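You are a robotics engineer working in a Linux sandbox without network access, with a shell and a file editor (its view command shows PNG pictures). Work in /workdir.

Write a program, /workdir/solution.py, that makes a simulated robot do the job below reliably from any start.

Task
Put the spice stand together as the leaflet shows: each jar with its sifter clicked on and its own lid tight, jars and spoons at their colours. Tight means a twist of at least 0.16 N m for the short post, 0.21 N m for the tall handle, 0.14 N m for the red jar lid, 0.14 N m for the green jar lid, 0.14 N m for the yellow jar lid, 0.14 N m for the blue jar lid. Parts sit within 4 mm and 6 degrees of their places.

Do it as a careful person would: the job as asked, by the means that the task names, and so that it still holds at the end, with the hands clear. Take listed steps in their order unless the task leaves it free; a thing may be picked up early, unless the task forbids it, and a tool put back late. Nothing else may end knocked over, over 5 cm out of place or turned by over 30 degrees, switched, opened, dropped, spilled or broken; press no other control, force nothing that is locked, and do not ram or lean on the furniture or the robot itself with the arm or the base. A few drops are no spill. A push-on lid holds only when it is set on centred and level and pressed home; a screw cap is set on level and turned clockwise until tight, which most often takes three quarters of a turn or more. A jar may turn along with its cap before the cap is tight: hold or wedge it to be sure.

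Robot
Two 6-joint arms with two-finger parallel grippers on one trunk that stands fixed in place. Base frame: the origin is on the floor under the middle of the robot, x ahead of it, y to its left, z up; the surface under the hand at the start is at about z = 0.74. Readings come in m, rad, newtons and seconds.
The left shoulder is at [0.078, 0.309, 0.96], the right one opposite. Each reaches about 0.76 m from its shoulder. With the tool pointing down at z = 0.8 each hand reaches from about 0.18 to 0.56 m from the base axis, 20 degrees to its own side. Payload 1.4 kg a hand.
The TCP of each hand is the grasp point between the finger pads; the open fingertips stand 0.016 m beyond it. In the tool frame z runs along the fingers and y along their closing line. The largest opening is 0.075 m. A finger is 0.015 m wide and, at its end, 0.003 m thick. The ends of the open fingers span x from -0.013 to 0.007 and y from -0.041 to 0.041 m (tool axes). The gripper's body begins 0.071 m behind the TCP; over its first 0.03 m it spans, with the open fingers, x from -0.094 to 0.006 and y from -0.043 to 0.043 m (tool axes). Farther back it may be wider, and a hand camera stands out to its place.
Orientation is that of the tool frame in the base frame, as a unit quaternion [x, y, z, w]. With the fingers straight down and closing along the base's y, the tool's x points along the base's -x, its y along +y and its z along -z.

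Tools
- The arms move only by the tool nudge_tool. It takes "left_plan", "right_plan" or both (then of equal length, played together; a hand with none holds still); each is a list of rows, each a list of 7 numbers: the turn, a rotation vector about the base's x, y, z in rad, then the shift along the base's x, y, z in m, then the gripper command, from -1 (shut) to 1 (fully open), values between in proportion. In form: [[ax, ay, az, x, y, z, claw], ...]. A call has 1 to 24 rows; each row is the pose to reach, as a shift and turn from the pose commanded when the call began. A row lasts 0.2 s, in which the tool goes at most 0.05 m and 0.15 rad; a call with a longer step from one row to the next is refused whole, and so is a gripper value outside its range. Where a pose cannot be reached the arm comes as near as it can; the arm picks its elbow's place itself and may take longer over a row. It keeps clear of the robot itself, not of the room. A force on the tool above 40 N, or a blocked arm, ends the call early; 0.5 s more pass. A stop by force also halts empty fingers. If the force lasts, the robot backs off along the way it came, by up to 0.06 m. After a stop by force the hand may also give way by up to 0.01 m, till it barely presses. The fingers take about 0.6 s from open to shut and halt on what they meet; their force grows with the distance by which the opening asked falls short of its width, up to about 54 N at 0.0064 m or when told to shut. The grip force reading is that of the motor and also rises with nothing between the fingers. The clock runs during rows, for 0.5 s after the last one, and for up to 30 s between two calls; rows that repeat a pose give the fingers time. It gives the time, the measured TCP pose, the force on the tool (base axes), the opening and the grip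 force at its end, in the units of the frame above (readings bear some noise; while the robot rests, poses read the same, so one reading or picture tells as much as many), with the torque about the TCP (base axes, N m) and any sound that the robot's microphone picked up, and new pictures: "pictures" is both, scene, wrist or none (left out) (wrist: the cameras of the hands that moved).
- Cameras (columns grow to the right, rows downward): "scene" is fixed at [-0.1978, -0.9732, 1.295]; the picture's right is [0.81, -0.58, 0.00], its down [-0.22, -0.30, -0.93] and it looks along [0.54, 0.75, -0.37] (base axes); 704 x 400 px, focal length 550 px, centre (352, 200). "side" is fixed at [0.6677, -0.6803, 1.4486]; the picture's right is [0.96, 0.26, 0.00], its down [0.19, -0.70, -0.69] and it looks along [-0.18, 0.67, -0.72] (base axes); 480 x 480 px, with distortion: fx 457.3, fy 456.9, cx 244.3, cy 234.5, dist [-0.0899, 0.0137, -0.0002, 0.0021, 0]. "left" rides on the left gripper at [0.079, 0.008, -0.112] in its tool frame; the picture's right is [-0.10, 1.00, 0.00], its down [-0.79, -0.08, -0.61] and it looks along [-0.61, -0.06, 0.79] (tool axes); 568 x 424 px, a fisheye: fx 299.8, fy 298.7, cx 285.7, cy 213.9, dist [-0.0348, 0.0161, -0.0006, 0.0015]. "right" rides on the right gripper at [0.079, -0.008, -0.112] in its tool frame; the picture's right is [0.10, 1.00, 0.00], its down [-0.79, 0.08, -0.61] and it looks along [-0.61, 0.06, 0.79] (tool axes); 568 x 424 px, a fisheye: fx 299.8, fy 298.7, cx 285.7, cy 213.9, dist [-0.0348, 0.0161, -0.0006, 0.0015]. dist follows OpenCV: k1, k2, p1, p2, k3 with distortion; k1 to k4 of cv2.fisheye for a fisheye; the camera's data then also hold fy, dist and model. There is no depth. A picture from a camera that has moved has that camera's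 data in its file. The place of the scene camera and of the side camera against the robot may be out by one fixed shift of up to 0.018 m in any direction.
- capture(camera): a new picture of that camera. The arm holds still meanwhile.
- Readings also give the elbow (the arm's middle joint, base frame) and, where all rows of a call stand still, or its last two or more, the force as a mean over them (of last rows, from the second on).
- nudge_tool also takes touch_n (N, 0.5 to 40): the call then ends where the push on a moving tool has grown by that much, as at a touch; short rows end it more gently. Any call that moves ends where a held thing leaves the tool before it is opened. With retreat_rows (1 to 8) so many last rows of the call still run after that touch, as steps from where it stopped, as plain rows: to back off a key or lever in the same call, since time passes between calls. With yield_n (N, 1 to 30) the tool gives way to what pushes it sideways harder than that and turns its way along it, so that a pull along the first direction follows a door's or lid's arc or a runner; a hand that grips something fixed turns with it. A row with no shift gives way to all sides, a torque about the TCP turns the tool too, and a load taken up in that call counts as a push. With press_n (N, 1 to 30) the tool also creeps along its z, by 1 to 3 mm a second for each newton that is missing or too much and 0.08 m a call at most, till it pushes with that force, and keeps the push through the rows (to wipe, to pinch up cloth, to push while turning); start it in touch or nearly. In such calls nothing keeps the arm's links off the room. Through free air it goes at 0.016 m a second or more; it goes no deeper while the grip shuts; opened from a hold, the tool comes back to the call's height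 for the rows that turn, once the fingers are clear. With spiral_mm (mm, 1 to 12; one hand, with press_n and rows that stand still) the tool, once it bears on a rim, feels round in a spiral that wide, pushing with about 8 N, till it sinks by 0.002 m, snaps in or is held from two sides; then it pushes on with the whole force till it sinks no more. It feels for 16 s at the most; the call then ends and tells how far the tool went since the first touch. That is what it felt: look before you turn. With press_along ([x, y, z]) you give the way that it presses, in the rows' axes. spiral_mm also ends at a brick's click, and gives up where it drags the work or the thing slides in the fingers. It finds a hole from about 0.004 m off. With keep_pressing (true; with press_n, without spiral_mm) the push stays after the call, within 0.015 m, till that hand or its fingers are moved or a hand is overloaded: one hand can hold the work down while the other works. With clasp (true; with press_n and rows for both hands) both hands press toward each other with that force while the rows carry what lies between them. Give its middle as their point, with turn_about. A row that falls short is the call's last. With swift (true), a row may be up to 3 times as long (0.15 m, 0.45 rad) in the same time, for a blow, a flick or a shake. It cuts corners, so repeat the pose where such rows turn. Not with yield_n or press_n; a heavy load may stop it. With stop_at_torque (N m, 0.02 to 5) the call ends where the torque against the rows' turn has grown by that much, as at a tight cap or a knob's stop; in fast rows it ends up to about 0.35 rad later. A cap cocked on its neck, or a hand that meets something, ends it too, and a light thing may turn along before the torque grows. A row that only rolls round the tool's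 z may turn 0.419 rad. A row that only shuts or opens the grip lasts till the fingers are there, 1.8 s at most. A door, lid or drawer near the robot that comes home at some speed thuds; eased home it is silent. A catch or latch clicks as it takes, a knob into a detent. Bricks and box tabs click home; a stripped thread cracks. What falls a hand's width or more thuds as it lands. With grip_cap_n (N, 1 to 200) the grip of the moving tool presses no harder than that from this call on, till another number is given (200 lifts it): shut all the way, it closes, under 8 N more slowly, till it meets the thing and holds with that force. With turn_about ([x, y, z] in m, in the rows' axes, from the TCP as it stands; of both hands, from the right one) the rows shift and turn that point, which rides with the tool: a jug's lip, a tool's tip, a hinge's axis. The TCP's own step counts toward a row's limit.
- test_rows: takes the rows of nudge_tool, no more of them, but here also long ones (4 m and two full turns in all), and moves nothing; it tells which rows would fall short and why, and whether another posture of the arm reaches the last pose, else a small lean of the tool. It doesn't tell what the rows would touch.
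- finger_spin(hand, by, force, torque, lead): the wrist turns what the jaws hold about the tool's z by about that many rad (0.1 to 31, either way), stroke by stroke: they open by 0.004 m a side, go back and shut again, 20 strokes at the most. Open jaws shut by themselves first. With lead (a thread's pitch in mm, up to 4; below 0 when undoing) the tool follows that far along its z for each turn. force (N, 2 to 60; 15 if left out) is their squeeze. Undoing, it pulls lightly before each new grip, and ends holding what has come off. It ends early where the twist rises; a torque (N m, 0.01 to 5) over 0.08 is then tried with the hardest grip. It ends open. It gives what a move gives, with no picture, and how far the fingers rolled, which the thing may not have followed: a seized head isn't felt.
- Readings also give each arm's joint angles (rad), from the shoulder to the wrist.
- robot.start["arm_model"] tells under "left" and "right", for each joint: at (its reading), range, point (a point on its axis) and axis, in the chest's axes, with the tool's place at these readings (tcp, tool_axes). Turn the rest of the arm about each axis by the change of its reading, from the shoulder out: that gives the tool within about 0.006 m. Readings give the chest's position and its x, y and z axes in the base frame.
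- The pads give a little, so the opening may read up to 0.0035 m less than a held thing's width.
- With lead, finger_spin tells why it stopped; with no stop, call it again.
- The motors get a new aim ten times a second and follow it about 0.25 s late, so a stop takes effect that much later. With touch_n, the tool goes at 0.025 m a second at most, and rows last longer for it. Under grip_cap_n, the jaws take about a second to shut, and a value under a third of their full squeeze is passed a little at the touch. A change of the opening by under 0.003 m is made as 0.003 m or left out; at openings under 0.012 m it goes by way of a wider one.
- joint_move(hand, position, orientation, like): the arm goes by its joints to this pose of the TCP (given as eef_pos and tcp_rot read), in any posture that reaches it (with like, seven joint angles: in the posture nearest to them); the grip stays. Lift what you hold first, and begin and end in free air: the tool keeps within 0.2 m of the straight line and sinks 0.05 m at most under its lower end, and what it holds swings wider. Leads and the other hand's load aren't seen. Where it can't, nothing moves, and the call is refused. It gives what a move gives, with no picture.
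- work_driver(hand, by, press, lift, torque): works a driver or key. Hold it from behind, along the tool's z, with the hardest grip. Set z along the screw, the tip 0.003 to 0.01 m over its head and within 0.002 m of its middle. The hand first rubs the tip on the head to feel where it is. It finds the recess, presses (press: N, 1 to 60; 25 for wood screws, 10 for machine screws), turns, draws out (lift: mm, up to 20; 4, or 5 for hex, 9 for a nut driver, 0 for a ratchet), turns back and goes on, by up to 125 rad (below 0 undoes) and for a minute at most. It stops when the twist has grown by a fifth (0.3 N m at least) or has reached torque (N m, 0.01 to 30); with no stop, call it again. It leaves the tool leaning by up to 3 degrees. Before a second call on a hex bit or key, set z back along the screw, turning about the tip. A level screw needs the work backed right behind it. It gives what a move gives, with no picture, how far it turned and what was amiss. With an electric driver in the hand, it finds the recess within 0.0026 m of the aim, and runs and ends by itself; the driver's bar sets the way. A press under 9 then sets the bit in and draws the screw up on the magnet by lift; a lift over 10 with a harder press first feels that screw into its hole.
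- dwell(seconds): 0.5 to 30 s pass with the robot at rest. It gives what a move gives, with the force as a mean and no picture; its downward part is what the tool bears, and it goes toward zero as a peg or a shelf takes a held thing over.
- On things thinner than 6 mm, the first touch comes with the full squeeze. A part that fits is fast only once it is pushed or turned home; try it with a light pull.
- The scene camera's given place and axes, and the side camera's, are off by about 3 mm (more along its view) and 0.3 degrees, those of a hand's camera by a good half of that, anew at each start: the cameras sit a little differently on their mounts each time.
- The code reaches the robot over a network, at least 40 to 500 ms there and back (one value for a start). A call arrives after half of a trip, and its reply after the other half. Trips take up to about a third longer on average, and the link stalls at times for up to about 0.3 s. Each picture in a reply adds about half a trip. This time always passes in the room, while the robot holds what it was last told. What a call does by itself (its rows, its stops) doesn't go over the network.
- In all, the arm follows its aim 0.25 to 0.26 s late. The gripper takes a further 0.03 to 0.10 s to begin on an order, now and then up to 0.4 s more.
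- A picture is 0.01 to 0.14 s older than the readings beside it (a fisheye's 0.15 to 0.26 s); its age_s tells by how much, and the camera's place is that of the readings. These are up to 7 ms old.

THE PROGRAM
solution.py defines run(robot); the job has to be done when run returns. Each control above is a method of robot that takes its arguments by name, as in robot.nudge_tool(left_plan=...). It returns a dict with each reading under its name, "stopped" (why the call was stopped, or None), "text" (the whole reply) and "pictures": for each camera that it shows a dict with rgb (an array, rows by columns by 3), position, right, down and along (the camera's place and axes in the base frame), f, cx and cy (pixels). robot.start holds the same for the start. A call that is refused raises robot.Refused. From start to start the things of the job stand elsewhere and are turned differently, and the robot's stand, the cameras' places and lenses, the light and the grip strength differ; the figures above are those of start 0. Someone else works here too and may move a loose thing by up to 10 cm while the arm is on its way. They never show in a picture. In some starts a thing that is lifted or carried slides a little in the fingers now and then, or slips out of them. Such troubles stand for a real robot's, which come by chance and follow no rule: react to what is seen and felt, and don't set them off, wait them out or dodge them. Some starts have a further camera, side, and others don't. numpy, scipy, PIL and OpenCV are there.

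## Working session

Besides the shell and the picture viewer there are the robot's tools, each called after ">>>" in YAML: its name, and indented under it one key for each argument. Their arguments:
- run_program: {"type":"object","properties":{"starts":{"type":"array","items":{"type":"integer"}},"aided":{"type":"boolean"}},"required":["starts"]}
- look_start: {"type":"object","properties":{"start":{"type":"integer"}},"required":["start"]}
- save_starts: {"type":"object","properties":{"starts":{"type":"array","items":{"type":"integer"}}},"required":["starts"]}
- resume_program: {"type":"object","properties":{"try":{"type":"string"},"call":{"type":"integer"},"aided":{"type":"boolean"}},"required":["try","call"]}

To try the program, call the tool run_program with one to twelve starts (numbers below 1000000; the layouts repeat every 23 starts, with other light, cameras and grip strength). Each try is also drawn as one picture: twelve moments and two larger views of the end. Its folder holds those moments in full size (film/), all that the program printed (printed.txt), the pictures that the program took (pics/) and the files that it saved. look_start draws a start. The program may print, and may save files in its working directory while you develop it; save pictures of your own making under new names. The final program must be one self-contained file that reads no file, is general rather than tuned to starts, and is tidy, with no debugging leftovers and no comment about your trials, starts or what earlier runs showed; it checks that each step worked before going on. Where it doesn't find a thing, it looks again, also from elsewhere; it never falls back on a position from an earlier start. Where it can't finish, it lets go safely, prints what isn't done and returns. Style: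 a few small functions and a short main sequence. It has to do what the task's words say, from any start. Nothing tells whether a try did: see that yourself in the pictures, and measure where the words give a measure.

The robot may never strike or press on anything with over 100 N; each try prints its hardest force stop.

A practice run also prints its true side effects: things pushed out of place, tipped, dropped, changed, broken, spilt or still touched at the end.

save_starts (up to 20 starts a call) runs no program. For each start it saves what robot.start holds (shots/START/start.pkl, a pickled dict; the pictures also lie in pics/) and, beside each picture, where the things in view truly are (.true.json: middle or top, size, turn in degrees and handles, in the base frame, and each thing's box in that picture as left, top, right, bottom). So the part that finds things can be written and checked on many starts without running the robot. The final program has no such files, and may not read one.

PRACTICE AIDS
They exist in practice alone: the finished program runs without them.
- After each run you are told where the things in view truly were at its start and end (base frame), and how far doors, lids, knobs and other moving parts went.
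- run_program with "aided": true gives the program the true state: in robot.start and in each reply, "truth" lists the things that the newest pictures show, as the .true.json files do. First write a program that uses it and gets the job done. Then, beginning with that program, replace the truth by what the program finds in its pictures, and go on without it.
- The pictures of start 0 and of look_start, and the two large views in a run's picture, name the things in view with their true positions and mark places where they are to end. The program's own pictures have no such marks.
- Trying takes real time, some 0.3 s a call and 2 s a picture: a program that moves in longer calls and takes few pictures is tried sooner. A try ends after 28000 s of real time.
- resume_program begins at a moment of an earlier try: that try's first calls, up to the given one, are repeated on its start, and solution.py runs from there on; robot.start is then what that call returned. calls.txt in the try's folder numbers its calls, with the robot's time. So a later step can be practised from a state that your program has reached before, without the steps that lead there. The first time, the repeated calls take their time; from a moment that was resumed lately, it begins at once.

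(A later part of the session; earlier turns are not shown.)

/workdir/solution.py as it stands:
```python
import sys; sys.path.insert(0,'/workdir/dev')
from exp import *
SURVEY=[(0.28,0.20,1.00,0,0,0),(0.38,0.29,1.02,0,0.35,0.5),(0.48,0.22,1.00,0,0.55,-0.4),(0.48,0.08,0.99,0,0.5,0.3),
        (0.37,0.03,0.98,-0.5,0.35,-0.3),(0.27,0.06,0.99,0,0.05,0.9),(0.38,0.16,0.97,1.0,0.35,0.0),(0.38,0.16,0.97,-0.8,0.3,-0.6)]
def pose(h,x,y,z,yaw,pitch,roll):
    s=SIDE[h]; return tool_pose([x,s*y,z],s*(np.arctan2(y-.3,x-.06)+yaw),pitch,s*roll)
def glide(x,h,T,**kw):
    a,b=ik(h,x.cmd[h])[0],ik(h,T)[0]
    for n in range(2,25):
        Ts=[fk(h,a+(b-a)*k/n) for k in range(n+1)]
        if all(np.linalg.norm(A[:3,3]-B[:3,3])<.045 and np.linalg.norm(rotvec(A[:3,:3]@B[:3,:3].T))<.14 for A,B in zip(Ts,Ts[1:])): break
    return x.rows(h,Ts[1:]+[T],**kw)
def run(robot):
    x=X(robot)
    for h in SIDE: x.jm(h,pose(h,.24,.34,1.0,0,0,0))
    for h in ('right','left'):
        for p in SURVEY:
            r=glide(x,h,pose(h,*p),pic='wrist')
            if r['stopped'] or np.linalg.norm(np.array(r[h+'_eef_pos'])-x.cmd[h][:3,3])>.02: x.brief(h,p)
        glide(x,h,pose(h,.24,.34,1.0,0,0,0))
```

```bash
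cd /workdir && ls -la . src dev && wc -l src/*.py && cat build.py
```

```text
.:
total 48
drwxr-xr-x  8 agent agent 4096 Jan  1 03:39 .
drwxr-xr-x 22 root  root  4096 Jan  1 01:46 ..
-rw-r--r--  1 agent agent  319 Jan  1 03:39 build.py
drwxr-xr-x  3 agent agent 4096 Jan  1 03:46 dev
drwxr-xr-x  2 agent agent 4096 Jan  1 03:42 pics
drwxr-xr-x 22 agent agent 4096 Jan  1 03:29 runs
drwxr-xr-x 42 agent agent 4096 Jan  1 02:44 shots
-rw-r--r--  1 agent agent 1082 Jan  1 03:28 solution.py
drwxr-xr-x  2 agent agent 4096 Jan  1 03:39 src
drwxr-xr-x  3 agent agent 4096 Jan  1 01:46 start0
-rw-r--r--  1 agent agent  429 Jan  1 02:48 tools_truth.py

dev:
total 373728
drwxr-xr-x 3 agent agent      4096 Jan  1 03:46 .
drwxr-xr-x 8 agent agent      4096 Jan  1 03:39 ..
-rw-r--r-- 1 agent agent 191238473 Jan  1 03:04 D0.pkl
-rw-r--r-- 1 agent agent 191324312 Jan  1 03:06 D1.pkl
drwxr-xr-x 2 agent agent      4096 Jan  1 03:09 __pycache__
-rw-r--r-- 1 agent agent      3420 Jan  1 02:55 core.py
-rw-r--r-- 1 agent agent       432 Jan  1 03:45 ed.py
-rw-r--r-- 1 agent agent      1705 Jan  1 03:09 exp.py
-rw-r--r-- 1 agent agent      1053 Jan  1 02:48 kin.py
-rw-r--r-- 1 agent agent      1084 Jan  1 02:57 logger.py
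-rw-r--r-- 1 agent agent      1231 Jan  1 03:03 measure0.py
-rw-r--r-- 1 agent agent      3993 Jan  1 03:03 measure1.py
-rw-r--r-- 1 agent agent      2227 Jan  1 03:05 measure2.py
-rw-r--r-- 1 agent agent      2005 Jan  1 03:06 measure3.py
-rw-r--r-- 1 agent agent      1162 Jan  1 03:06 p1.pkl
-rw-r--r-- 1 agent agent     37094 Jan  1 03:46 sol.py
-rw-r--r-- 1 agent agent      1159 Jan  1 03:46 t_cache.py
-rw-r--r-- 1 agent agent      2495 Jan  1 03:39 t_find.py
-rw-r--r-- 1 agent agent      1666 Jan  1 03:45 t_shape.py
-rw-r--r-- 1 agent agent      1118 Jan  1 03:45 t_wood.py
-rw-r--r-- 1 agent agent       483 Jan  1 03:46 t_wood2.py
-rw-r--r-- 1 agent agent      4861 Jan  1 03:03 vis0.py

src:
total 60
drwxr-xr-x 2 agent agent  4096 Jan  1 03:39 .
drwxr-xr-x 8 agent agent  4096 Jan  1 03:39 ..
-rw-r--r-- 1 agent agent  4438 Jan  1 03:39 a_geometry.py
-rw-r--r-- 1 agent agent  9268 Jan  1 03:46 b_parts.py
-rw-r--r-- 1 agent agent  8583 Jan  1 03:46 c_vision.py
-rw-r--r-- 1 agent agent 13681 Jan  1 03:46 d_scene.py
-rw-r--r-- 1 agent agent  1124 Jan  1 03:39 e_arm.py
  133 src/a_geometry.py
  174 src/b_parts.py
  156 src/c_vision.py
  260 src/d_scene.py
   28 src/e_arm.py
  751 total
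import glob,sys
text=''.join(open(f).read() for f in sorted(glob.glob('/workdir/src/[a-z]_*.py')))
open('/workdir/dev/sol.py','w').write(text)
if len(sys.argv)>1:
    open('/workdir/solution.py','w').write(text+('' if sys.argv[1]=='final' else '\n\n'+open('/workdir/dev/hook.py').read()+'\n'+open(sys.argv[1]).read()))
```

```bash
cd /workdir && cat src/a_geometry.py src/b_parts.py
```

```text
"""Puts the spice stand together: post, plate, handle, jars, sifters, lids, spoons."""
import cv2
import numpy as np
from scipy.spatial.transform import Rotation

# ---------------------------------------------------------------- geometry

X, Y, Z = np.eye(3)
TABLE = 0.74
MM = 0.001


def norm(v):
    return np.linalg.norm(v, axis=-1)


def unit(v):
    return v / np.maximum(norm(v), 1e-12)[..., None]


def turn(v):
    v = np.asarray(v, float)
    return Rotation.from_rotvec(v.reshape(-1, 3)).as_matrix().reshape(v.shape[:-1] + (3, 3))


def rotvec(R):
    return Rotation.from_matrix(R[..., :3, :3]).as_rotvec()


def frame(R=np.eye(3), p=np.zeros(3)):
    T = np.zeros(np.broadcast_shapes(np.shape(R)[:-2], np.shape(p)[:-1]) + (4, 4))
    T[..., :3, :3], T[..., :3, 3], T[..., 3, 3] = R, p, 1
    return T


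def about(axis, angle):
    return frame(turn(np.multiply.outer(angle, axis)))


def shift(p):
    return frame(p=p)


def twist(v):
    return frame(turn(v[:3]), v[3:6])


def inv(T):
    return np.linalg.inv(T)


def apply(T, points):
    return points @ np.swapaxes(T[..., :3, :3], -1, -2) + (T[:3, 3] if T.ndim == 2 else T[..., None, :3, 3])


def polar(radius, angle):
    return np.stack([radius * np.cos(angle), radius * np.sin(angle), 0 * radius * angle], -1)


def circle(n):
    return np.arange(n) * 2 * np.pi / n


def adjoint(T):
    """Maps a small turn and shift in the frame T to the same motion in the base frame."""
    R = T[:3, :3]
    return np.block([[R, np.zeros((3, 3))], [np.cross(T[:3, 3], R.T).T, R]])


def tool_pose(p, yaw=0.0, pitch=0.0, roll=0.0):
    """The tool at p, leaning by pitch from straight down toward the heading yaw."""
    return shift(p) @ about(Z, yaw) @ about(Y, np.pi - pitch) @ about(Z, roll)


# ---------------------------------------------------------------- kinematics

LIMITS = np.array([[-2.58, 3.01], [-1.53, 2.05], [0.035, 3.05], [-1.535, 1.535], [0.035, 3.10], [-2.06, 2.06]])


def shoulder(side):
    return np.array([0.06, 0.3 * side, 0.96])


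def links(side, q):
    """The frames of the six joints and of the tool, for one or many sets of joint angles."""
    steps = [shift(shoulder(side)) @ about(Z, -side * q[..., 0]),
             shift(0.02 * X) @ about(Y, q[..., 1]),
             shift(0.264 * Z) @ about(Y, q[..., 2] - np.pi / 2),
             shift([0.245, 0, 0.06]) @ about(Y, q[..., 3] - np.pi / 2),
             shift(-0.074 * Z) @ about(X, side * (q[..., 4] - np.pi / 2)),
             about(Z, side * q[..., 5]),
             about(Y, np.pi) @ shift([0.044, 0, 0.1663])]
    for k in range(1, 7):
        steps[k] = steps[k - 1] @ steps[k]
    return steps


def fk(side, q):
    return links(side, q)[-1]


def screws(side, q):
    """The motion (turn, then shift of the base origin) that each joint gives the tool."""
    chain = links(side, q)
    axes = np.array([T[:3, :3] @ axis for T, axis in zip(chain, (-side * Z, Y, Y, Y, side * X, side * Z))])
    return np.hstack([axes, np.cross([T[:3, 3] for T in chain[:6]], axes)]).T


def jacobian(side, q, point):
    S = screws(side, q)
    return S[3:] + np.cross(S[:3].T, point).T


def ik(side, T):
    """Joint angles for one or many tool poses, and how far (rad) they keep from any limit."""
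    x, z = T[..., :3, 0], T[..., :3, 2]
    hub = T[..., :3, 3] - 0.044 * x - 0.1663 * z - shoulder(side)
    heading = np.arctan2(hub[..., 1], hub[..., 0])
    out, across = polar(1, heading), polar(1, heading + np.pi / 2)
    pitch = np.arctan2((z * out).sum(-1), -z[..., 2])
    swing = np.arcsin(np.clip((z * across).sum(-1), -1, 1))
    unrolled = -np.cos(pitch)[..., None] * out - np.sin(pitch)[..., None] * Z
    roll = np.arctan2((np.cross(unrolled, x) * z).sum(-1), (unrolled * x).sum(-1))
    r = norm(hub[..., :2]) - 0.02 - 0.074 * np.sin(pitch)
    h = hub[..., 2] + 0.074 * np.cos(pitch)
    upper, fore, crook = 0.264, np.hypot(0.245, 0.06), np.arctan2(0.06, 0.245)
    stretch = (r * r + h * h - upper ** 2 - fore ** 2) / (2 * upper * fore)
    bend = np.arccos(np.clip(stretch, -1, 1))
    lift = np.arctan2(r, h) - np.arctan2(fore * np.sin(bend), upper + fore * np.cos(bend))
    q = np.stack([-side * heading, lift, bend + crook, np.pi - pitch - lift - bend - crook,
                  np.pi / 2 + side * swing, -side * roll], -1)
    spare = np.minimum(q - LIMITS[:, 0], LIMITS[:, 1] - q).min(-1)
    return q, np.minimum(spare, np.where(stretch < 1, 0.4 * bend, 1 - stretch))


# ---------------------------------------------------------------- the parts

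COLOURS = ("green", "yellow", "blue", "red")
SHADES = COLOURS + ("white", "wood", "any")
BASE_TOP, POST_TOP, PLATE_TOP, SOCKET_TOP, JAR_TOP = 15 * MM, 42 * MM, 8 * MM, 22 * MM, 91 * MM
HOLE_RADIUS = 24.5 * MM
HOLES = dict(zip(COLOURS, polar(50 * MM, circle(4) + np.pi / 4)))
SOCKETS = dict(zip(COLOURS, polar(67 * MM, circle(4))))
SPOONS = {"green": (105, 14.5), "yellow": (100, 12), "blue": (96, 9.5), "red": (112, 18)}


def profiles(kind, colour):
    """A part as turned solids: where each stands, and its corners as (radius, height, shade of the next face)."""
    here = np.eye(4)
    if kind == "base":
        return [(here, [(0, 0, None), (81.8, 0, None), (81.8, 15, "white"), (0, 15, None)]),
                (here, [(2.8, 15, "any"), (2.8, 27.6, "any"), (0, 27.6, None)])]
    if kind == "post":
        return [(here, [(0, 0, "wood"), (13.5, 0, "wood"), (13.5, 42, "wood"), (0, 42, None)]),
                (here, [(3, 42, "white"), (3, 60, "white"), (0, 60, None)])]
    if kind == "handle":
        corners = [(0, 0), (11, 0), (11, 14), (7.5, 27), (7.3, 65), (15, 77), (15, 91), (11, 97), (0, 97)]
        return [(here, [(r, z, "wood") for r, z in corners])]
    if kind == "plate":
        solids = [(here, [(0, 0, None), (81.7, 0, "white"), (81.7, 8, "white"), (0, 8, None)])]
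        for c in COLOURS:
            solids += [(shift(HOLES[c]), [(31, 8, None), (30, 8, c), (25.3, 8, None), (24.5, 8, None)]),
                       (shift(SOCKETS[c]), [(11, 8, None), (9.7, 8, c), (9.7, 22, c), (0, 22, None)])]
        return solids
    if kind == "jar":
        spice = "any" if colour == "blue" else colour
        return [(here, [(23, 0, "glass"), (23, 70, "glass"), (18, 78, "glass"), (18, 91, None)]),
                (here, [(23, 19, colour), (23, 25.2, "any"), (23, 49.9, colour), (23, 60.1, None), (23, 61, None)]),
                (here, [(21.3, 61, spice), (21.3, 68.7, spice), (13.7, 76, spice), (13.7, 80.8, spice), (0, 80.8, None)])]
    if kind == "spoon":
        length, r = SPOONS[colour]
        bowl = [(r * np.sin(a), -r * np.cos(a), colour) for a in np.linspace(0, np.pi / 2, 4)] + [(0, 0, None)]
        return [(here, [(0, 0, colour), (5.25, 0, colour), (5.25, 68, colour), (4, 77, None)]),
                (shift([4.5 * MM, 0, (length - r) * MM]) @ about(Y, np.pi / 2), bowl)]
    r, h, shade = {"sifter": (18.5, 8.7, "white"), "lid": (22.9, 20.6, colour), "coaster": (40, 12, "wood")}[kind]
    return [(here, [(0, 0, shade), (r, 0, shade), (r, h, shade), (0, h, None)])]


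class Shape:
    """The edges that a part can show, and the cylinders that it fills."""

    def __init__(self, kind, colour):
        rims, flanks, rods = [], [], []
        for T, corners in profiles(kind, colour):
            rz = np.array([c[:2] for c in corners], float) * MM
            run = unit(np.diff(rz, axis=0))
            normal = run[:, ::-1] * [1, -1]
            for k, (_, _, shade) in enumerate(corners[:-1]):
                (r0, z0), (r1, z1) = rz[k], rz[k + 1]
                if z1 > z0:
                    rods.append([*apply(T, z0 * Z), *T[:3, 2], z1 - z0, max(r0, r1), min(r0, r1) * (shade != "glass")])
                if shade not in SHADES:
                    continue
                count = int(np.ceil((z1 - z0) / (4 * MM)))
                for r, z in rz[k] + np.outer(np.arange(count) + 0.5, rz[k + 1] - rz[k]) / max(count, 1):
                    flanks += [[*apply(T, z * Z), *T[:3, 2], r, *normal[k], s, SHADES.index(shade)] for s in (1, -1)]
                for end, other in ((k, k - 1), (k + 1, k + 1)):
                    if rz[end, 0] == 0 or not 0 <= other < len(run):
                        continue
                    inward = run[k] * (k - other)
                    painted = shade not in ("any", corners[other][2])
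                    if painted or inward @ normal[other] < 0:
                        out = polar(1, circle(max(12, int(rz[end, 0] / (0.7 * MM))))) @ T[:3, :3].T
                        P, own, next_to, into = (out * a + T[:3, 2] * b for a, b in
                                                 (rz[end], normal[k], normal[other], inward))
                        rims.append(np.c_[P + T[:3, 3], np.cross(out, T[:3, 2]), into,
                                          np.full(len(out), SHADES.index(shade)), own, next_to,
                                          np.full(len(out), painted)])
        self.rims, self.flanks, self.rods = np.vstack(rims), np.array(flanks), np.array(rods)
        self.skin = np.vstack([apply(T, polar(r * MM, circle(max(6, int(r / 3)))) + z * MM * Z)
                               for T, corners in profiles(kind, colour) for r, z, _ in corners if r])

    def outline(self, eye):
        """Rows of point, tangent, inward direction and shade for the edges that face this eye."""
        sight = unit(eye - self.rims[:, :3])
        own, other = (sight * self.rims[:, 10:13]).sum(1), (sight * self.rims[:, 13:16]).sum(1)
        rims = self.rims[(own > 0.12) & ((other < 0) | (self.rims[:, 16] > 0)), :10]
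        centre, axis = self.flanks[:, :3], self.flanks[:, 3:6]
        r, nr, nz, sign, shade = self.flanks[:, 6:].T[..., None]
        height = ((eye - centre) * axis).sum(1)[:, None]
        toward = eye - centre - height * axis
        cos = (r - nz / nr * height) / np.maximum(norm(toward), 1e-6)[:, None]
        out = unit(toward) * cos + np.cross(axis, unit(toward)) * sign * np.sqrt(np.maximum(1 - cos ** 2, 0))
        flanks = np.c_[centre + r * out, nr * axis - nz * out, -nr * out - nz * axis, shade]
        return np.vstack([rims, flanks[np.abs(cos[:, 0]) < 0.9]])


class Part:
    """One thing of the job. Its frame has z along its axis and the origin at its foot."""

    def __init__(self, kind, colour=None):
        self.kind, self.colour = kind, colour
        self.name = f"{colour} {kind}" if colour else kind
        self.shape = Shape(kind, colour)
        rods = self.shape.rods
        ends = np.vstack([rods[:, :3], rods[:, :3] + rods[:, 3:6] * rods[:, 6:7]])
        self.height = SPOONS[colour][0] * MM if kind == "spoon" else ends[:, 2].max()
        self.radius = rods[:, 7].max()
        self.round = kind not in ("plate", "spoon")
        self.parent, self.local, self.slot = None, np.eye(4), None
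        self.done, self.misses = False, 0

    @property
    def pose(self):
        return self.parent.pose @ self.local

    @property
    def middle(self):
        return apply(self.pose, self.height / 2 * Z)

    @property
    def lying(self):
        return self.pose[2, 2] < 0.7

    def rest(self, lying=None):
        """Its pose when it rests on a surface with its middle over the origin."""
        if not (self.kind in ("post", "handle", "spoon") if lying is None else lying):
            return np.eye(4)
        if self.kind == "spoon":
            length, r = SPOONS[self.colour]
            foot, slope = 5 * MM, (r - 9.5) / (length - r)
        else:
            foot, slope = {"post": (13.5 * MM, 0), "handle": (11 * MM, 0.052)}[self.kind]
        return shift([self.height / 2, 0, foot]) @ about(Y, slope - np.pi / 2)

    def rods(self, pose=None):
        pose = self.pose if pose is None else pose
        rods = self.shape.rods
        return np.c_[apply(pose, rods[:, :3]), rods[:, 3:6] @ pose[:3, :3].T, rods[:, 6:]]

    def distance(self, points):
        """How far the points keep from this part."""
        local = apply(inv(self.pose), points)
        nearest = np.full(points.shape[:-1], np.inf)
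        for k, rod in enumerate(self.shape.rods):
            along = (local - rod[:3]) @ rod[3:6]
            side = np.sqrt(np.maximum(((local - rod[:3]) ** 2).sum(-1) - along ** 2, 0)) - rod[7]
            if self.kind == "plate" and k == 0:
                side = np.maximum(side, HOLE_RADIUS - norm(np.abs(local[..., :2]) - HOLES["green"][:2]))
            end = np.abs(along - rod[6] / 2) - rod[6] / 2
            outside = np.hypot(np.maximum(side, 0), np.maximum(end, 0))
            nearest = np.minimum(nearest, outside + np.minimum(np.maximum(side, end), 0))
        return nearest


# ---------------------------------------------------------------- the hand

def finger_balls():
    """One finger as balls (x, y, z, radius), its pad lying in the plane y = 0."""
    levels, width, thick = (-62, -52, -45, -35, -20, 0, 16), (102, 102, 78, 57, 39, 20, 6), (26, 26, 20, 16, 10, 6, 3)
    balls = []
    for z in (14.5, 11, 6.5, 1, -6, -14, -23, -33, -44, -58):
        r, far = np.interp(z, levels, thick) / 2, np.interp(z, levels, width)
        balls += [(x, r, z, r) for x in np.linspace(6 - r, r - far, 3 if z > 5 else 4 if z > -10 else 5)]
    return np.array(balls) * MM


FINGER = finger_balls()
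BODY = np.array([(x, y, -78, 15) for x in (-6, -31, -57, -82) for y in (-31, 0, 31)]
                + [(-44, 0, z, 35) for z in (-108, -140)]) * MM


def hand_balls(side, gap):
    """Fingers, body and, last, the camera on its stick, as balls in the tool frame."""
    finger = FINGER + [0, gap / 2, 0, 0]
    camera = [(x, 8 * side, -122, 7) for x in (0, 14, 28, 42, 56, 70)] + [(87, 9 * side, -122, 19)]
    return np.vstack([finger, finger * [1, -1, 1, 1], BODY, np.array(camera) * MM])
```

```bash
cd /workdir && cat src/c_vision.py src/d_scene.py src/e_arm.py
```

```text
# ---------------------------------------------------------------- pictures

def soft(x):
    return np.clip(0.5 + x, 0, 1)


def shade_maps(rgb):
    """How well each pixel fits each of the SHADES, from 0 to 255."""
    r, g, b = cv2.split(np.log(cv2.GaussianBlur(rgb.astype(np.float32), (0, 0), 0.8) + 8))
    warm, deep, lit = r - g, g - b, soft((np.maximum(np.maximum(r, g), b) - 3.7) / 0.4)
    maps = [soft((0.11 - warm) / 0.1) * soft((deep - 0.3) / 0.15),
            soft((deep - 2.5 * warm - 0.25) / 0.3) * soft((warm - 0.06) / 0.1),
            soft((-0.15 - deep) / 0.25),
            soft((warm - 0.62) / 0.2),
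            soft((0.17 - np.abs(warm)) / 0.1) * soft((0.28 - np.abs(deep)) / 0.15),
            soft((0.2 - np.abs(warm - 0.34)) / 0.08) * soft((deep - 0.33) / 0.15) * soft((0.6 - deep + 2.5 * warm) / 0.3),
            np.ones_like(lit)]
    return (np.dstack(maps) * lit[..., None] * 255).astype(np.uint8)


def lab(rgb):
    return cv2.cvtColor(rgb.astype(np.float32) / 255, cv2.COLOR_RGB2Lab) * np.float32([0.7, 1, 1])


def edge_maps(rgb):
    """Edge direction as a vector of the doubled angle, no longer than 127: one coarse map and one fine."""
    picture = cv2.GaussianBlur(lab(rgb), (0, 0), 0.8)
    gx, gy = (cv2.Sobel(picture, cv2.CV_32F, dx, 1 - dx, scale=1 / 8) for dx in (1, 0))
    edges = np.dstack([(gx * gx - gy * gy).sum(2), 2 * (gx * gy).sum(2)])
    edges *= 127 / (norm(edges)[..., None] + 3.0)
    return [cv2.GaussianBlur(edges, (0, 0), blur).astype(np.int8) for blur in (2.5, 0.7)]


def hidden(points, eye, rods):
    """Which points have one of the cylinders between them and the eye."""
    reach = norm(eye - points)[:, None]
    sight = (eye - points) / reach
    offset = points[:, None] - rods[:, :3]
    along, climb = (offset * rods[:, 3:6]).sum(-1), sight @ rods[:, 3:6].T + 1e-9
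    enter, leave = np.sort([(0.4 * MM - along) / climb, (rods[:, 6] - 0.4 * MM - along) / climb], axis=0)
    enter, leave = np.maximum(enter, 0), np.minimum(leave, reach)
    slope = (offset * sight[:, None]).sum(-1) - along * climb
    t = np.clip(-slope / (1 - climb ** 2 + 1e-9), enter, leave)
    miss = (offset ** 2).sum(-1) - along ** 2 + 2 * t * slope + t * t * (1 - climb ** 2)
    return ((leave > enter) & (miss < np.maximum(rods[:, 8] - 0.5 * MM, 0) ** 2)).any(1)


class View:
    """A picture of a hand's camera, with the arm as it stood."""

    def __init__(self, arm, picture):
        self.arm, self.q, self.lean, self.gap = arm, arm.q, arm.lean, arm.gap
        axes = Rotation.from_matrix(np.transpose([picture[k] for k in ("right", "down", "along")])).as_matrix()
        self.mount = inv(fk(arm.side, self.q)) @ frame(axes, picture["position"])
        self.focal = np.array([picture["f"], picture["fy"]])
        self.centre = np.array([picture["cx"], picture["cy"]]) - 0.5
        self.lens = [*picture["dist"][::-1], 1]
        self.rgb = picture["rgb"]
        self.size = np.array(self.rgb.shape[1::-1])
        self.shades, self.edges = shade_maps(self.rgb), edge_maps(self.rgb)
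        self.place()

    def place(self):
        """Puts the camera where the arm's present calibration has it."""
        self.tool = fk(self.arm.side, self.q + self.arm.slack(self.q, self.lean) @ self.arm.error[:24])
        self.pose = self.tool @ self.mount @ twist(self.arm.error[24:])

    def pixels(self, points):
        seen = (points - self.pose[:3, 3]) @ self.pose[:3, :3]
        r = norm(seen[..., :2]) + 1e-12
        angle = np.minimum(np.arctan2(r, seen[..., 2]), 1.5)
        return seen[..., :2] * (angle * np.polyval(self.lens, angle ** 2) / r)[..., None] * self.focal + self.centre

    def rays(self, pixels):
        flat, angles = (pixels - self.centre) / self.focal, np.linspace(0, 1.5, 300)
        angle = np.interp(norm(flat), angles * np.polyval(self.lens, angles ** 2), angles)
        return np.c_[unit(flat) * np.sin(angle)[:, None], np.cos(angle)]

    def shows(self, points, rods=()):
        """Which points lie in the picture with neither the hand nor one of the cylinders in front."""
        pixels, eye = self.pixels(points), self.pose[:3, 3]
        ok = ((pixels > 6) & (pixels < self.size - 7)).all(-1) & (norm((pixels - self.centre) / self.focal) < 0.97)
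        balls = hand_balls(self.arm.side, self.gap)[:-7]
        centres, sight = apply(self.tool, balls[:, :3]) - eye, points[ok] - eye
        along = np.minimum(unit(sight) @ centres.T, norm(sight)[:, None])
        miss = (centres ** 2).sum(1) - 2 * along * (unit(sight) @ centres.T) + along ** 2
        ok[ok] = ~(miss < (balls[:, 3] * 1.15 + 1.5 * MM) ** 2).any(1)
        if len(rods) and ok.any():
            ok[ok] = ~hidden(points[ok], eye, rods)
        return ok


class Outline:
    """The edge points of a part, at a supposed pose, as one view would show them."""

    def __init__(self, view, part, pose, others, most=110):
        rows = part.shape.outline(apply(inv(pose), view.pose[:3, 3]))
        shown = view.shows(apply(pose, rows[:, :3]), np.vstack([part.rods(pose), others]))
        self.view, self.share = view, shown.mean()
        rows = rows[shown]
        rows = rows[np.linspace(0, len(rows) - 1, min(most, len(rows))).astype(int)]
        self.rows, points = rows, apply(pose, rows[:, :3])
        self.pixels, self.shade = view.pixels(points), rows[:, 9].astype(int)
        moves = np.stack([view.pixels(points + 1e-5 * axis) - self.pixels for axis in pose[:3, :3].T], -1) * 1e5
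        tangent, inward = (np.einsum("mij,mj->mi", moves, rows[:, k:k + 3]) for k in (3, 6))
        normal = unit(tangent[:, ::-1] * [1, -1])
        self.normal = normal * -np.sign((normal * inward).sum(1))[:, None]
        self.slope = np.concatenate([np.cross(rows[:, None, :3], moves), moves], -1)

    def __len__(self):
        return len(self.pixels)

    def match(self, steps, level):
        """For each small motion of the part and each point, the evidence of an edge with the right shade inside."""
        def index(pixels):
            at = np.clip(pixels + 0.5, 0, self.view.size - 1).astype(int)
            return at[..., 1], at[..., 0]
        pixels = self.pixels + (steps @ self.slope.reshape(-1, 6).T).reshape(len(steps), -1, 2)
        nx, ny = self.normal.T
        edge = self.view.edges[level][index(pixels)]
        inside = self.view.shades[(*index(pixels - (3, 2.2)[level] * self.normal), self.shade)]
        along = edge[..., 0] * (nx * nx - ny * ny) + edge[..., 1] * (2 * nx * ny)
        return (along + 15) * inside / (142 * 255)

    def edges(self, reach=3.0):
        """How far out each edge truly lies (pixels), and which of them were found."""
        steps = np.arange(-reach - 1, reach + 1.1, 0.5)
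        grid = (self.pixels[:, None] + self.normal[:, None] * steps[:, None]).astype(np.float32)
        cut = lab(np.clip(cv2.remap(self.view.rgb.astype(np.float32), grid, None, cv2.INTER_CUBIC), 0, 255))
        cut = cv2.GaussianBlur(cut, (7, 1), 1.2)
        rise = norm(cut[:, 2:] - cut[:, :-2])
        before, peak, after = rise[:, :-2], rise[:, 1:-1], rise[:, 2:]
        at = np.clip(grid[:, 2:-2] - 2.2 * self.normal[:, None] + 0.5, 0, self.view.size - 1).astype(int)
        good = (peak >= before) & (peak >= after) & (peak > 1.0)
        good &= self.view.shades[at[..., 1], at[..., 0], self.shade[:, None]] > 100
        best = (good * np.sqrt(peak) * np.exp(-(steps[2:-2] / reach) ** 2)).argmax(1)
        a, b, c, found = (x[np.arange(len(best)), best] for x in (before, peak, after, good))
        return steps[2:-2][best] + 0.25 * (a - c) / np.minimum(a - 2 * b + c, -1e-6), found


def best_step(outlines, spread, tries=500):
    """The small motion, among those that the covariance allows, that best lays the outlines on the edges."""
    values, vectors = np.linalg.eigh(spread)
    root = vectors * np.sqrt(np.maximum(values, 0))
    total = sum(map(len, outlines))
    swing = np.sqrt(sum(((o.slope @ root) ** 2).sum((0, 1)) for o in outlines) / total) + 1e-6
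    random, best = np.random.default_rng(0), np.zeros((1, 6))
    for level, pixels, count, keep in ((0, 99, tries, 8), (0, 3, 150, 6), (1, 1.5, 150, 4), (1, 0.6, 100, 1)):
        if level or swing.max() > 2.5:
            noise = random.normal(size=(count, 6)) * np.minimum(pixels / swing, 1.3 if pixels == 99 else 0.7)
            best = np.vstack([best, best[np.arange(count) % len(best)] + noise])
            score = sum(o.match(best @ root.T, level).sum(1) for o in outlines)
            best = best[np.argsort(0.006 * total * (best ** 2).sum(1) - score)[:keep]]
    return root @ best[0]


# ---------------------------------------------------------------- what the robot knows

DEG = np.pi / 180
ARM_SPREAD = np.r_[np.array([0.5, 0.7, 0.7, 1.3, 1.4, 3]) * DEG,      # joint offsets
                   np.array([0, 1, 1, 5, 5, 0]) * DEG,                # sag per metre of lever
                   np.array([0.15, 0.1, 0.1, 0.15, 0.2, 0.3]) * DEG,  # backlash
                   np.array([0.1, 0.1, 0.1, 0.2, 0.2, 0.25]) * DEG,   # what differs from posture to posture
                   np.full(3, 0.25 * DEG), np.full(3, 1.5 * MM)]      # the camera on its mount
CLUES = {"base": [("white", 45, 15 * MM * Z, 3)],      # shade, size of its patch, where it is on the part, tries
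         "plate": [("blue", 22, HOLES["blue"] + PLATE_TOP * Z, 6)],
         "lid": [(None, 14, 20 * MM * Z, 4)],
         "sifter": [("white", 11, 9 * MM * Z, 6)],
         "jar": [(None, 16, 55 * MM * Z, 4)],
         "spoon": [(None, 12, 65 * MM * Z, 4)],
         "handle": [("wood", 14, 48 * MM * Z, 8)],
         "post": [("wood", 11, 25 * MM * Z, 4), ("white", 5, 52 * MM * Z, 5)]}
GRID = np.stack(np.meshgrid(np.arange(0.1, 0.9, 0.004), np.arange(-0.6, 0.6, 0.004), [0], indexing="ij"), -1)[:, :, 0]


def sigma(tilt, yaw, slide, height):
    return np.array([tilt * DEG, tilt * DEG, yaw * DEG, slide * MM, slide * MM, height * MM])


class Table:
    parent, slot = None, slice(0, 6)

    def __init__(self):
        self.local = shift([0.5, 0, TABLE])

    @property
    def pose(self):
        return self.local

    def spot(self, xy, yaw=0.0):
        """The pose on the table top under this point."""
        return self.pose @ shift([*(xy[:2] - self.pose[:2, 3]), 0]) @ about(Z, yaw)


class Scene:
    """The arms' calibration and the poses of all parts, kept by one Kalman filter."""

    def __init__(self, arms):
        self.arms, self.table = arms, Table()
        self.base, self.plate, self.post, self.handle = (Part(k) for k in ("base", "plate", "post", "handle"))
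        self.jars, self.lids, self.spoons = ([Part(k, c) for c in COLOURS] for k in ("jar", "lid", "spoon"))
        self.sifters = [Part("sifter") for _ in COLOURS]
        self.all = [self.base, self.plate, *self.lids, *self.sifters, *self.jars, *self.spoons, self.handle, self.post]
        for k, arm in enumerate(arms):
            arm.slot = slice(6 + 30 * k, 36 + 30 * k)
        for k, part in enumerate(self.all):
            part.slot = slice(66 + 6 * k, 72 + 6 * k)
        self.spread = np.diag(np.r_[sigma(0.05, 1, 10, 2), ARM_SPREAD, ARM_SPREAD, np.zeros(6 * len(self.all))] ** 2)

    @property
    def known(self):
        return [part for part in self.all if part.parent]

    def put(self, part, pose, parent, doubt, at=None):
        """Says where a part is and what it rests on or is held by."""
        part.parent, part.local, part.misses = parent, inv(parent.pose) @ pose, 0
        self.spread[part.slot] = self.spread[:, part.slot] = 0
        self.loosen(part, doubt, at)

    def loosen(self, part, doubt, at=None):
        """Allows for a motion of the part, given in the frame at."""
        root = adjoint(inv(part.pose) @ (shift(part.middle) if at is None else at)) * doubt
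        self.spread[part.slot, part.slot] += root @ root.T

    def influence(self, thing):
        """How the filter's state moves a part or a hand, in the base frame."""
        S = np.zeros((6, len(self.spread)))
        if thing in self.arms:
            S[:, thing.slot][:, :24] = screws(thing.side, thing.q) @ thing.slack(thing.q, thing.lean)
        elif thing:
            S = self.influence(thing.parent)
            S[:, thing.slot] = adjoint(thing.pose)
        return S

    def seen_from(self, view, part):
        """How the filter's state moves a part against the camera, in the part's frame."""
        S, arm = self.influence(part), view.arm
        S[:, arm.slot] -= np.c_[screws(arm.side, view.q) @ arm.slack(view.q, view.lean), adjoint(view.pose)]
        S = adjoint(inv(part.pose)) @ S
        S[2] *= not part.round
        return S

    def correct(self, H, miss, noise):
        gain = np.linalg.solve(H @ self.spread @ H.T + noise, H @ self.spread).T
        step = gain @ miss
        self.spread -= gain @ H @ self.spread
        self.spread = (self.spread + self.spread.T) / 2
        for arm in self.arms:
            arm.error = arm.error + step[arm.slot]
        for thing in self.known + [self.table]:
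            thing.local = thing.local @ twist(step[thing.slot])

    def rods(self, but=None):
        return np.vstack([np.zeros((0, 9))] + [part.rods() for part in self.known if part is not but])

    def measure(self, view, part):
        """Fits one part to a picture. Gives the share of its edges that were found, or None if it is out of sight."""
        S, others = self.seen_from(view, part), self.rods(but=part)
        spread, step = S @ self.spread @ S.T, np.zeros(6)
        for narrow in (1, 0.2, 0):
            outline = Outline(view, part, part.pose @ twist(step), others)
            if len(outline) < 14:
                return None
            if narrow:
                step = step + best_step([outline], spread * narrow)
        offset, found = outline.edges()
        J = np.einsum("mi,mij->mj", outline.normal, outline.slope)
        miss, sight = offset + J @ step, apply(inv(part.pose), view.pose[:3, 3])
        scale = view.focal[0] / norm(sight) * MM
        shared = np.c_[np.full(len(J), 0.3 + 0.12 * scale), 0.25 * outline.normal, 0.003 * J[:, 3:] @ sight,
                       J @ adjoint(shift(part.height / 2 * Z)) * sigma(0.25, 0.2, 0.12, 0.12)]
        model, trust = J @ spread @ J.T + shared @ shared.T, found * 1.0
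        for width in (2.0, 1.2, 0.9, 0.9):
            noise = (0.6 + 0.15 * scale) ** 2 / (trust + 1e-6)
            left = noise * np.linalg.solve(model + np.diag(noise), miss)
            trust = found / (1 + (left / width / (0.8 + 0.15 * scale)) ** 2) ** 2
        support = (trust > 0.3).mean()
        if support >= 0.5:
            self.correct(J @ S, miss, shared @ shared.T + np.diag(noise))
            view.place()
        return support

    def absorb(self, view, first=None):
        """Takes in all that a picture shows. Gives, for each part in sight, the share of its edges found."""
        arm = view.arm
        fade, local = arm.fade(view.q), np.arange(arm.slot.start + 18, arm.slot.start + 24)
        self.spread[local] *= fade
        self.spread[:, local] *= fade
        self.spread[local, local] += ARM_SPREAD[18:24] ** 2 * (1.1 - fade ** 2)
        arm.error[18:24] *= fade
        arm.seen_at = view.q
        view.place()
        support = {}
        for part in sorted(self.known, key=lambda p: (p.kind in ("post", "handle", "jar"), p is first)):
            if norm(part.middle - view.pose[:3, 3]) < 0.5:
                share = self.measure(view, part)
                if share is not None:
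                    support[part] = share
        return support

    def calibrate(self, views):
        """Finds the joints' offsets from spots that several pictures show alike."""
        sift, features, pairs = cv2.SIFT_create(500, contrastThreshold=0.03), [], []
        for view in views:
            grey = cv2.cvtColor(view.rgb, cv2.COLOR_RGB2GRAY)
            bright = cv2.erode((cv2.blur(grey, (7, 7)) > 60).astype(np.uint8), np.ones((5, 5)))
            bright[int(0.75 * len(grey)):] = 0
            spots, looks = sift.detectAndCompute(grey, bright)
            if len(spots) > 10:
                rays = view.rays(np.array([s.pt for s in spots]) - 0.25)
                pairs += [(views.index(view), k, *rays[a.queryIdx], *others[a.trainIdx])
                          for k, others, their in features for a, b in cv2.BFMatcher().knnMatch(looks, their, 2)
                          if a.distance < 0.7 * b.distance]
                features.append((views.index(view), rays, looks))
        pairs = np.array(pairs)
        scale = np.tile(ARM_SPREAD * (np.arange(30) // 6 != 3), 2)
        free = np.flatnonzero(scale)

        def misses(x):
            for arm, error in zip(self.arms, (np.eye(60)[:, free] @ x * scale).reshape(2, 30)):
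                arm.error = error
            for view in views:
                view.place()
            A, B = np.array([view.pose for view in views])[pairs[:, :2].T.astype(int)]
            a, b = (np.einsum("nij,nj->ni", T[:, :3, :3], pairs[:, k:k + 3]) for T, k in ((A, 2), (B, 5)))
            line = unit(A[:, :3, 3] - B[:, :3, 3])
            return (np.cross(a, b) * line).sum(1) / np.hypot(norm(np.cross(line, a)), norm(np.cross(line, b)))

        x = np.zeros(len(free))
        for width in (0.06, 0.03, 0.015, 0.008, 0.005, 0.004):
            miss = misses(x)
            J = np.transpose([(misses(x + 0.01 * step) - miss) * 100 for step in np.eye(len(x))])
            weight = 1 / (1 + (miss / width) ** 2) ** 2
            weight *= 60 / weight.sum() / 0.003 ** 2
            spread = np.linalg.inv(J.T * weight @ J + np.eye(len(x)))
            x = x - spread @ (J.T * weight @ miss + x)
        misses(x)
        self.spread[np.ix_(free + 6, free + 6)] = spread * np.outer(scale[free], scale[free])

    def clues(self, part, views, shade, size, height, count):
        """The likeliest places for a patch of this shade, in a top view made from all pictures."""
        points = GRID + height * Z
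        total, seen = np.zeros((2, *GRID.shape[:2]), np.float32)
        for view in views:
            picture = view.shades[..., SHADES.index(shade)].astype(np.float32) / 255
            if shade == "wood":
                picture = cv2.erode(picture, np.ones((5, 5))) * norm(view.edges[1].astype(np.float32)) / 127
            free = (view.shades[..., -1] > 200).astype(np.uint8)
            free[int(0.62 * len(free)):] = 0
            for other in self.known:
                if other is not part:
                    hull = cv2.convexHull(view.pixels(apply(other.pose, other.shape.skin)).astype(np.int32))
                    cv2.fillConvexPoly(free, hull, 0)
            pixels = view.pixels(points).astype(np.float32)
            free = cv2.remap(cv2.erode(free, np.ones((7, 7))), pixels, None, cv2.INTER_NEAREST)
            weight = (norm(points - view.pose[:3, 3]) / 0.3) ** -3 * free
            total += weight * cv2.remap(picture, pixels, None, cv2.INTER_LINEAR)
            seen += weight
        top = total / (seen + 0.1)
        heat = cv2.GaussianBlur(top, (0, 0), size / 4) - (0.8 + 1 / size) * cv2.GaussianBlur(top, (0, 0), size / 1.8)
        places = []
        for _ in range(count):
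            places.append(points.reshape(-1, 3)[heat.argmax()])
            heat[norm(points - places[-1]) < max(2.2 * size, 25) * MM] = -1
        return places

    def rate(self, part, pose, views, doubt):
        """Moves a supposed pose onto the edges of several pictures. Gives the evidence, which has to come
        from all sides of the part, and the better pose."""
        others = self.rods(but=part)
        outlines = [o for o in (Outline(view, part, pose, others, 40) for view in views) if len(o) > 8]
        if not outlines:
            return 0.0, pose
        root = adjoint(inv(pose) @ shift(apply(pose, part.height / 2 * Z))) * doubt
        root[2] *= not part.round
        step = best_step(outlines, root @ root.T)
        evidence = np.concatenate([o.match(step[None], 1)[0] for o in outlines])
        rows = np.vstack([o.rows for o in outlines])
        sides = (rows[:, 1] > 0) + 2 * np.minimum(rows[:, 2] / part.height * 3, 2).astype(int) * (pose[2, 2] < 0.7)
        counts = np.bincount(sides)
        means = np.maximum(np.bincount(sides, evidence) + 0.3, 0.3) / (counts + 4)
        return np.exp(np.average(np.log(means), weights=np.minimum(counts, 12))), pose @ twist(step)

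    def find(self, part, views):
        """Searches the pictures for a loose part."""
        rest = shift(12 * MM * Z * (part.kind == "plate")) @ part.rest()
        yaws = circle(12 if part.kind in ("plate", "post", "handle", "spoon") else 1)
        found = []
        for shade, size, mark, count in CLUES[part.kind]:
            mark = apply(rest, mark)
            for place in self.clues(part, views, shade or part.colour, size, self.table.pose[2, 3] + mark[2], count):
                near = sorted((v for v in views if v.shows(place[None] + 0.01 * Z, self.rods(but=part))[0]),
                              key=lambda v: norm(v.pose[:3, 3] - place))[:5]
                slide = 18 if part.kind in ("spoon", "handle") else min(size, 13)
                for yaw in yaws:
                    pose = self.table.spot(place, yaw) @ shift(mark * [-1, -1, 0]) @ rest
                    found.append((*self.rate(part, pose, near[:3], sigma(0, 10, slide, 0)), near))
        for doubt, keep in ((sigma(0, 6, 6, 0), 10), (sigma(0, 3, 2, 0), 5), (sigma(0, 1, 1, 0), 3)):
            doubt = doubt + sigma(3, 0, 0, 2) * (part.kind == "plate")
            found = sorted(found, key=lambda f: -f[0])[:keep]
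            found = [(*self.rate(part, self.settled(part, pose), near, doubt), near) for _, pose, near in found]
        found.sort(key=lambda f: -f[0])
        self.found = found
        evidence, pose, _ = found[0]
        self.put(part, self.settled(part, pose), self.table,
                 sigma(4, 3, 3, 3) if part.kind == "plate" else sigma(0.2, 4, 3, 0.2))
        return evidence

    def settled(self, part, pose):
        """The nearest pose in which a loose part rests on the table."""
        if part.kind == "plate":
            return pose
        axis = pose[:3, 2]
        return self.table.spot(apply(pose, part.height / 2 * Z), np.arctan2(-axis[1], -axis[0])) @ part.rest()


class Arm:
    parent = None

    def __init__(self, robot, hand):
        self.robot, self.hand, self.side = robot, hand, 1 if hand == "left" else -1
        self.error, self.lean, self.seen_at, self.q = np.zeros(30), np.zeros(6), np.full(6, 9.0), None

    def read(self, reply):
        q = np.delete(reply[self.hand + "_joint angles"], 2)
        point = fk(self.side, q)[:3, 3]
        J = jacobian(self.side, q, point)
        q = q + J.T @ np.linalg.solve(J @ J.T + 0.15 ** 2 * np.eye(3), reply[self.hand + "_eef_pos"] - point)
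        if self.q is not None:
            self.lean = np.clip(self.lean + (q - self.q) / 0.004, -1, 1)
        self.q, self.gap = q, reply[self.hand + "_finger_gap"]

    def fade(self, q):
        return np.exp(-norm(q - self.seen_at) / 0.4)

    def slack(self, q, lean):
        lever = jacobian(self.side, q, apply(fk(self.side, q), np.array([-0.04, 0, -0.1])))[2]
        return np.hstack([np.eye(6), np.diag(lever), np.diag(lean), np.eye(6) * self.fade(q)])

    @property
    def pose(self):
        return fk(self.side, self.q + self.slack(self.q, self.lean) @ self.error[:24])
```

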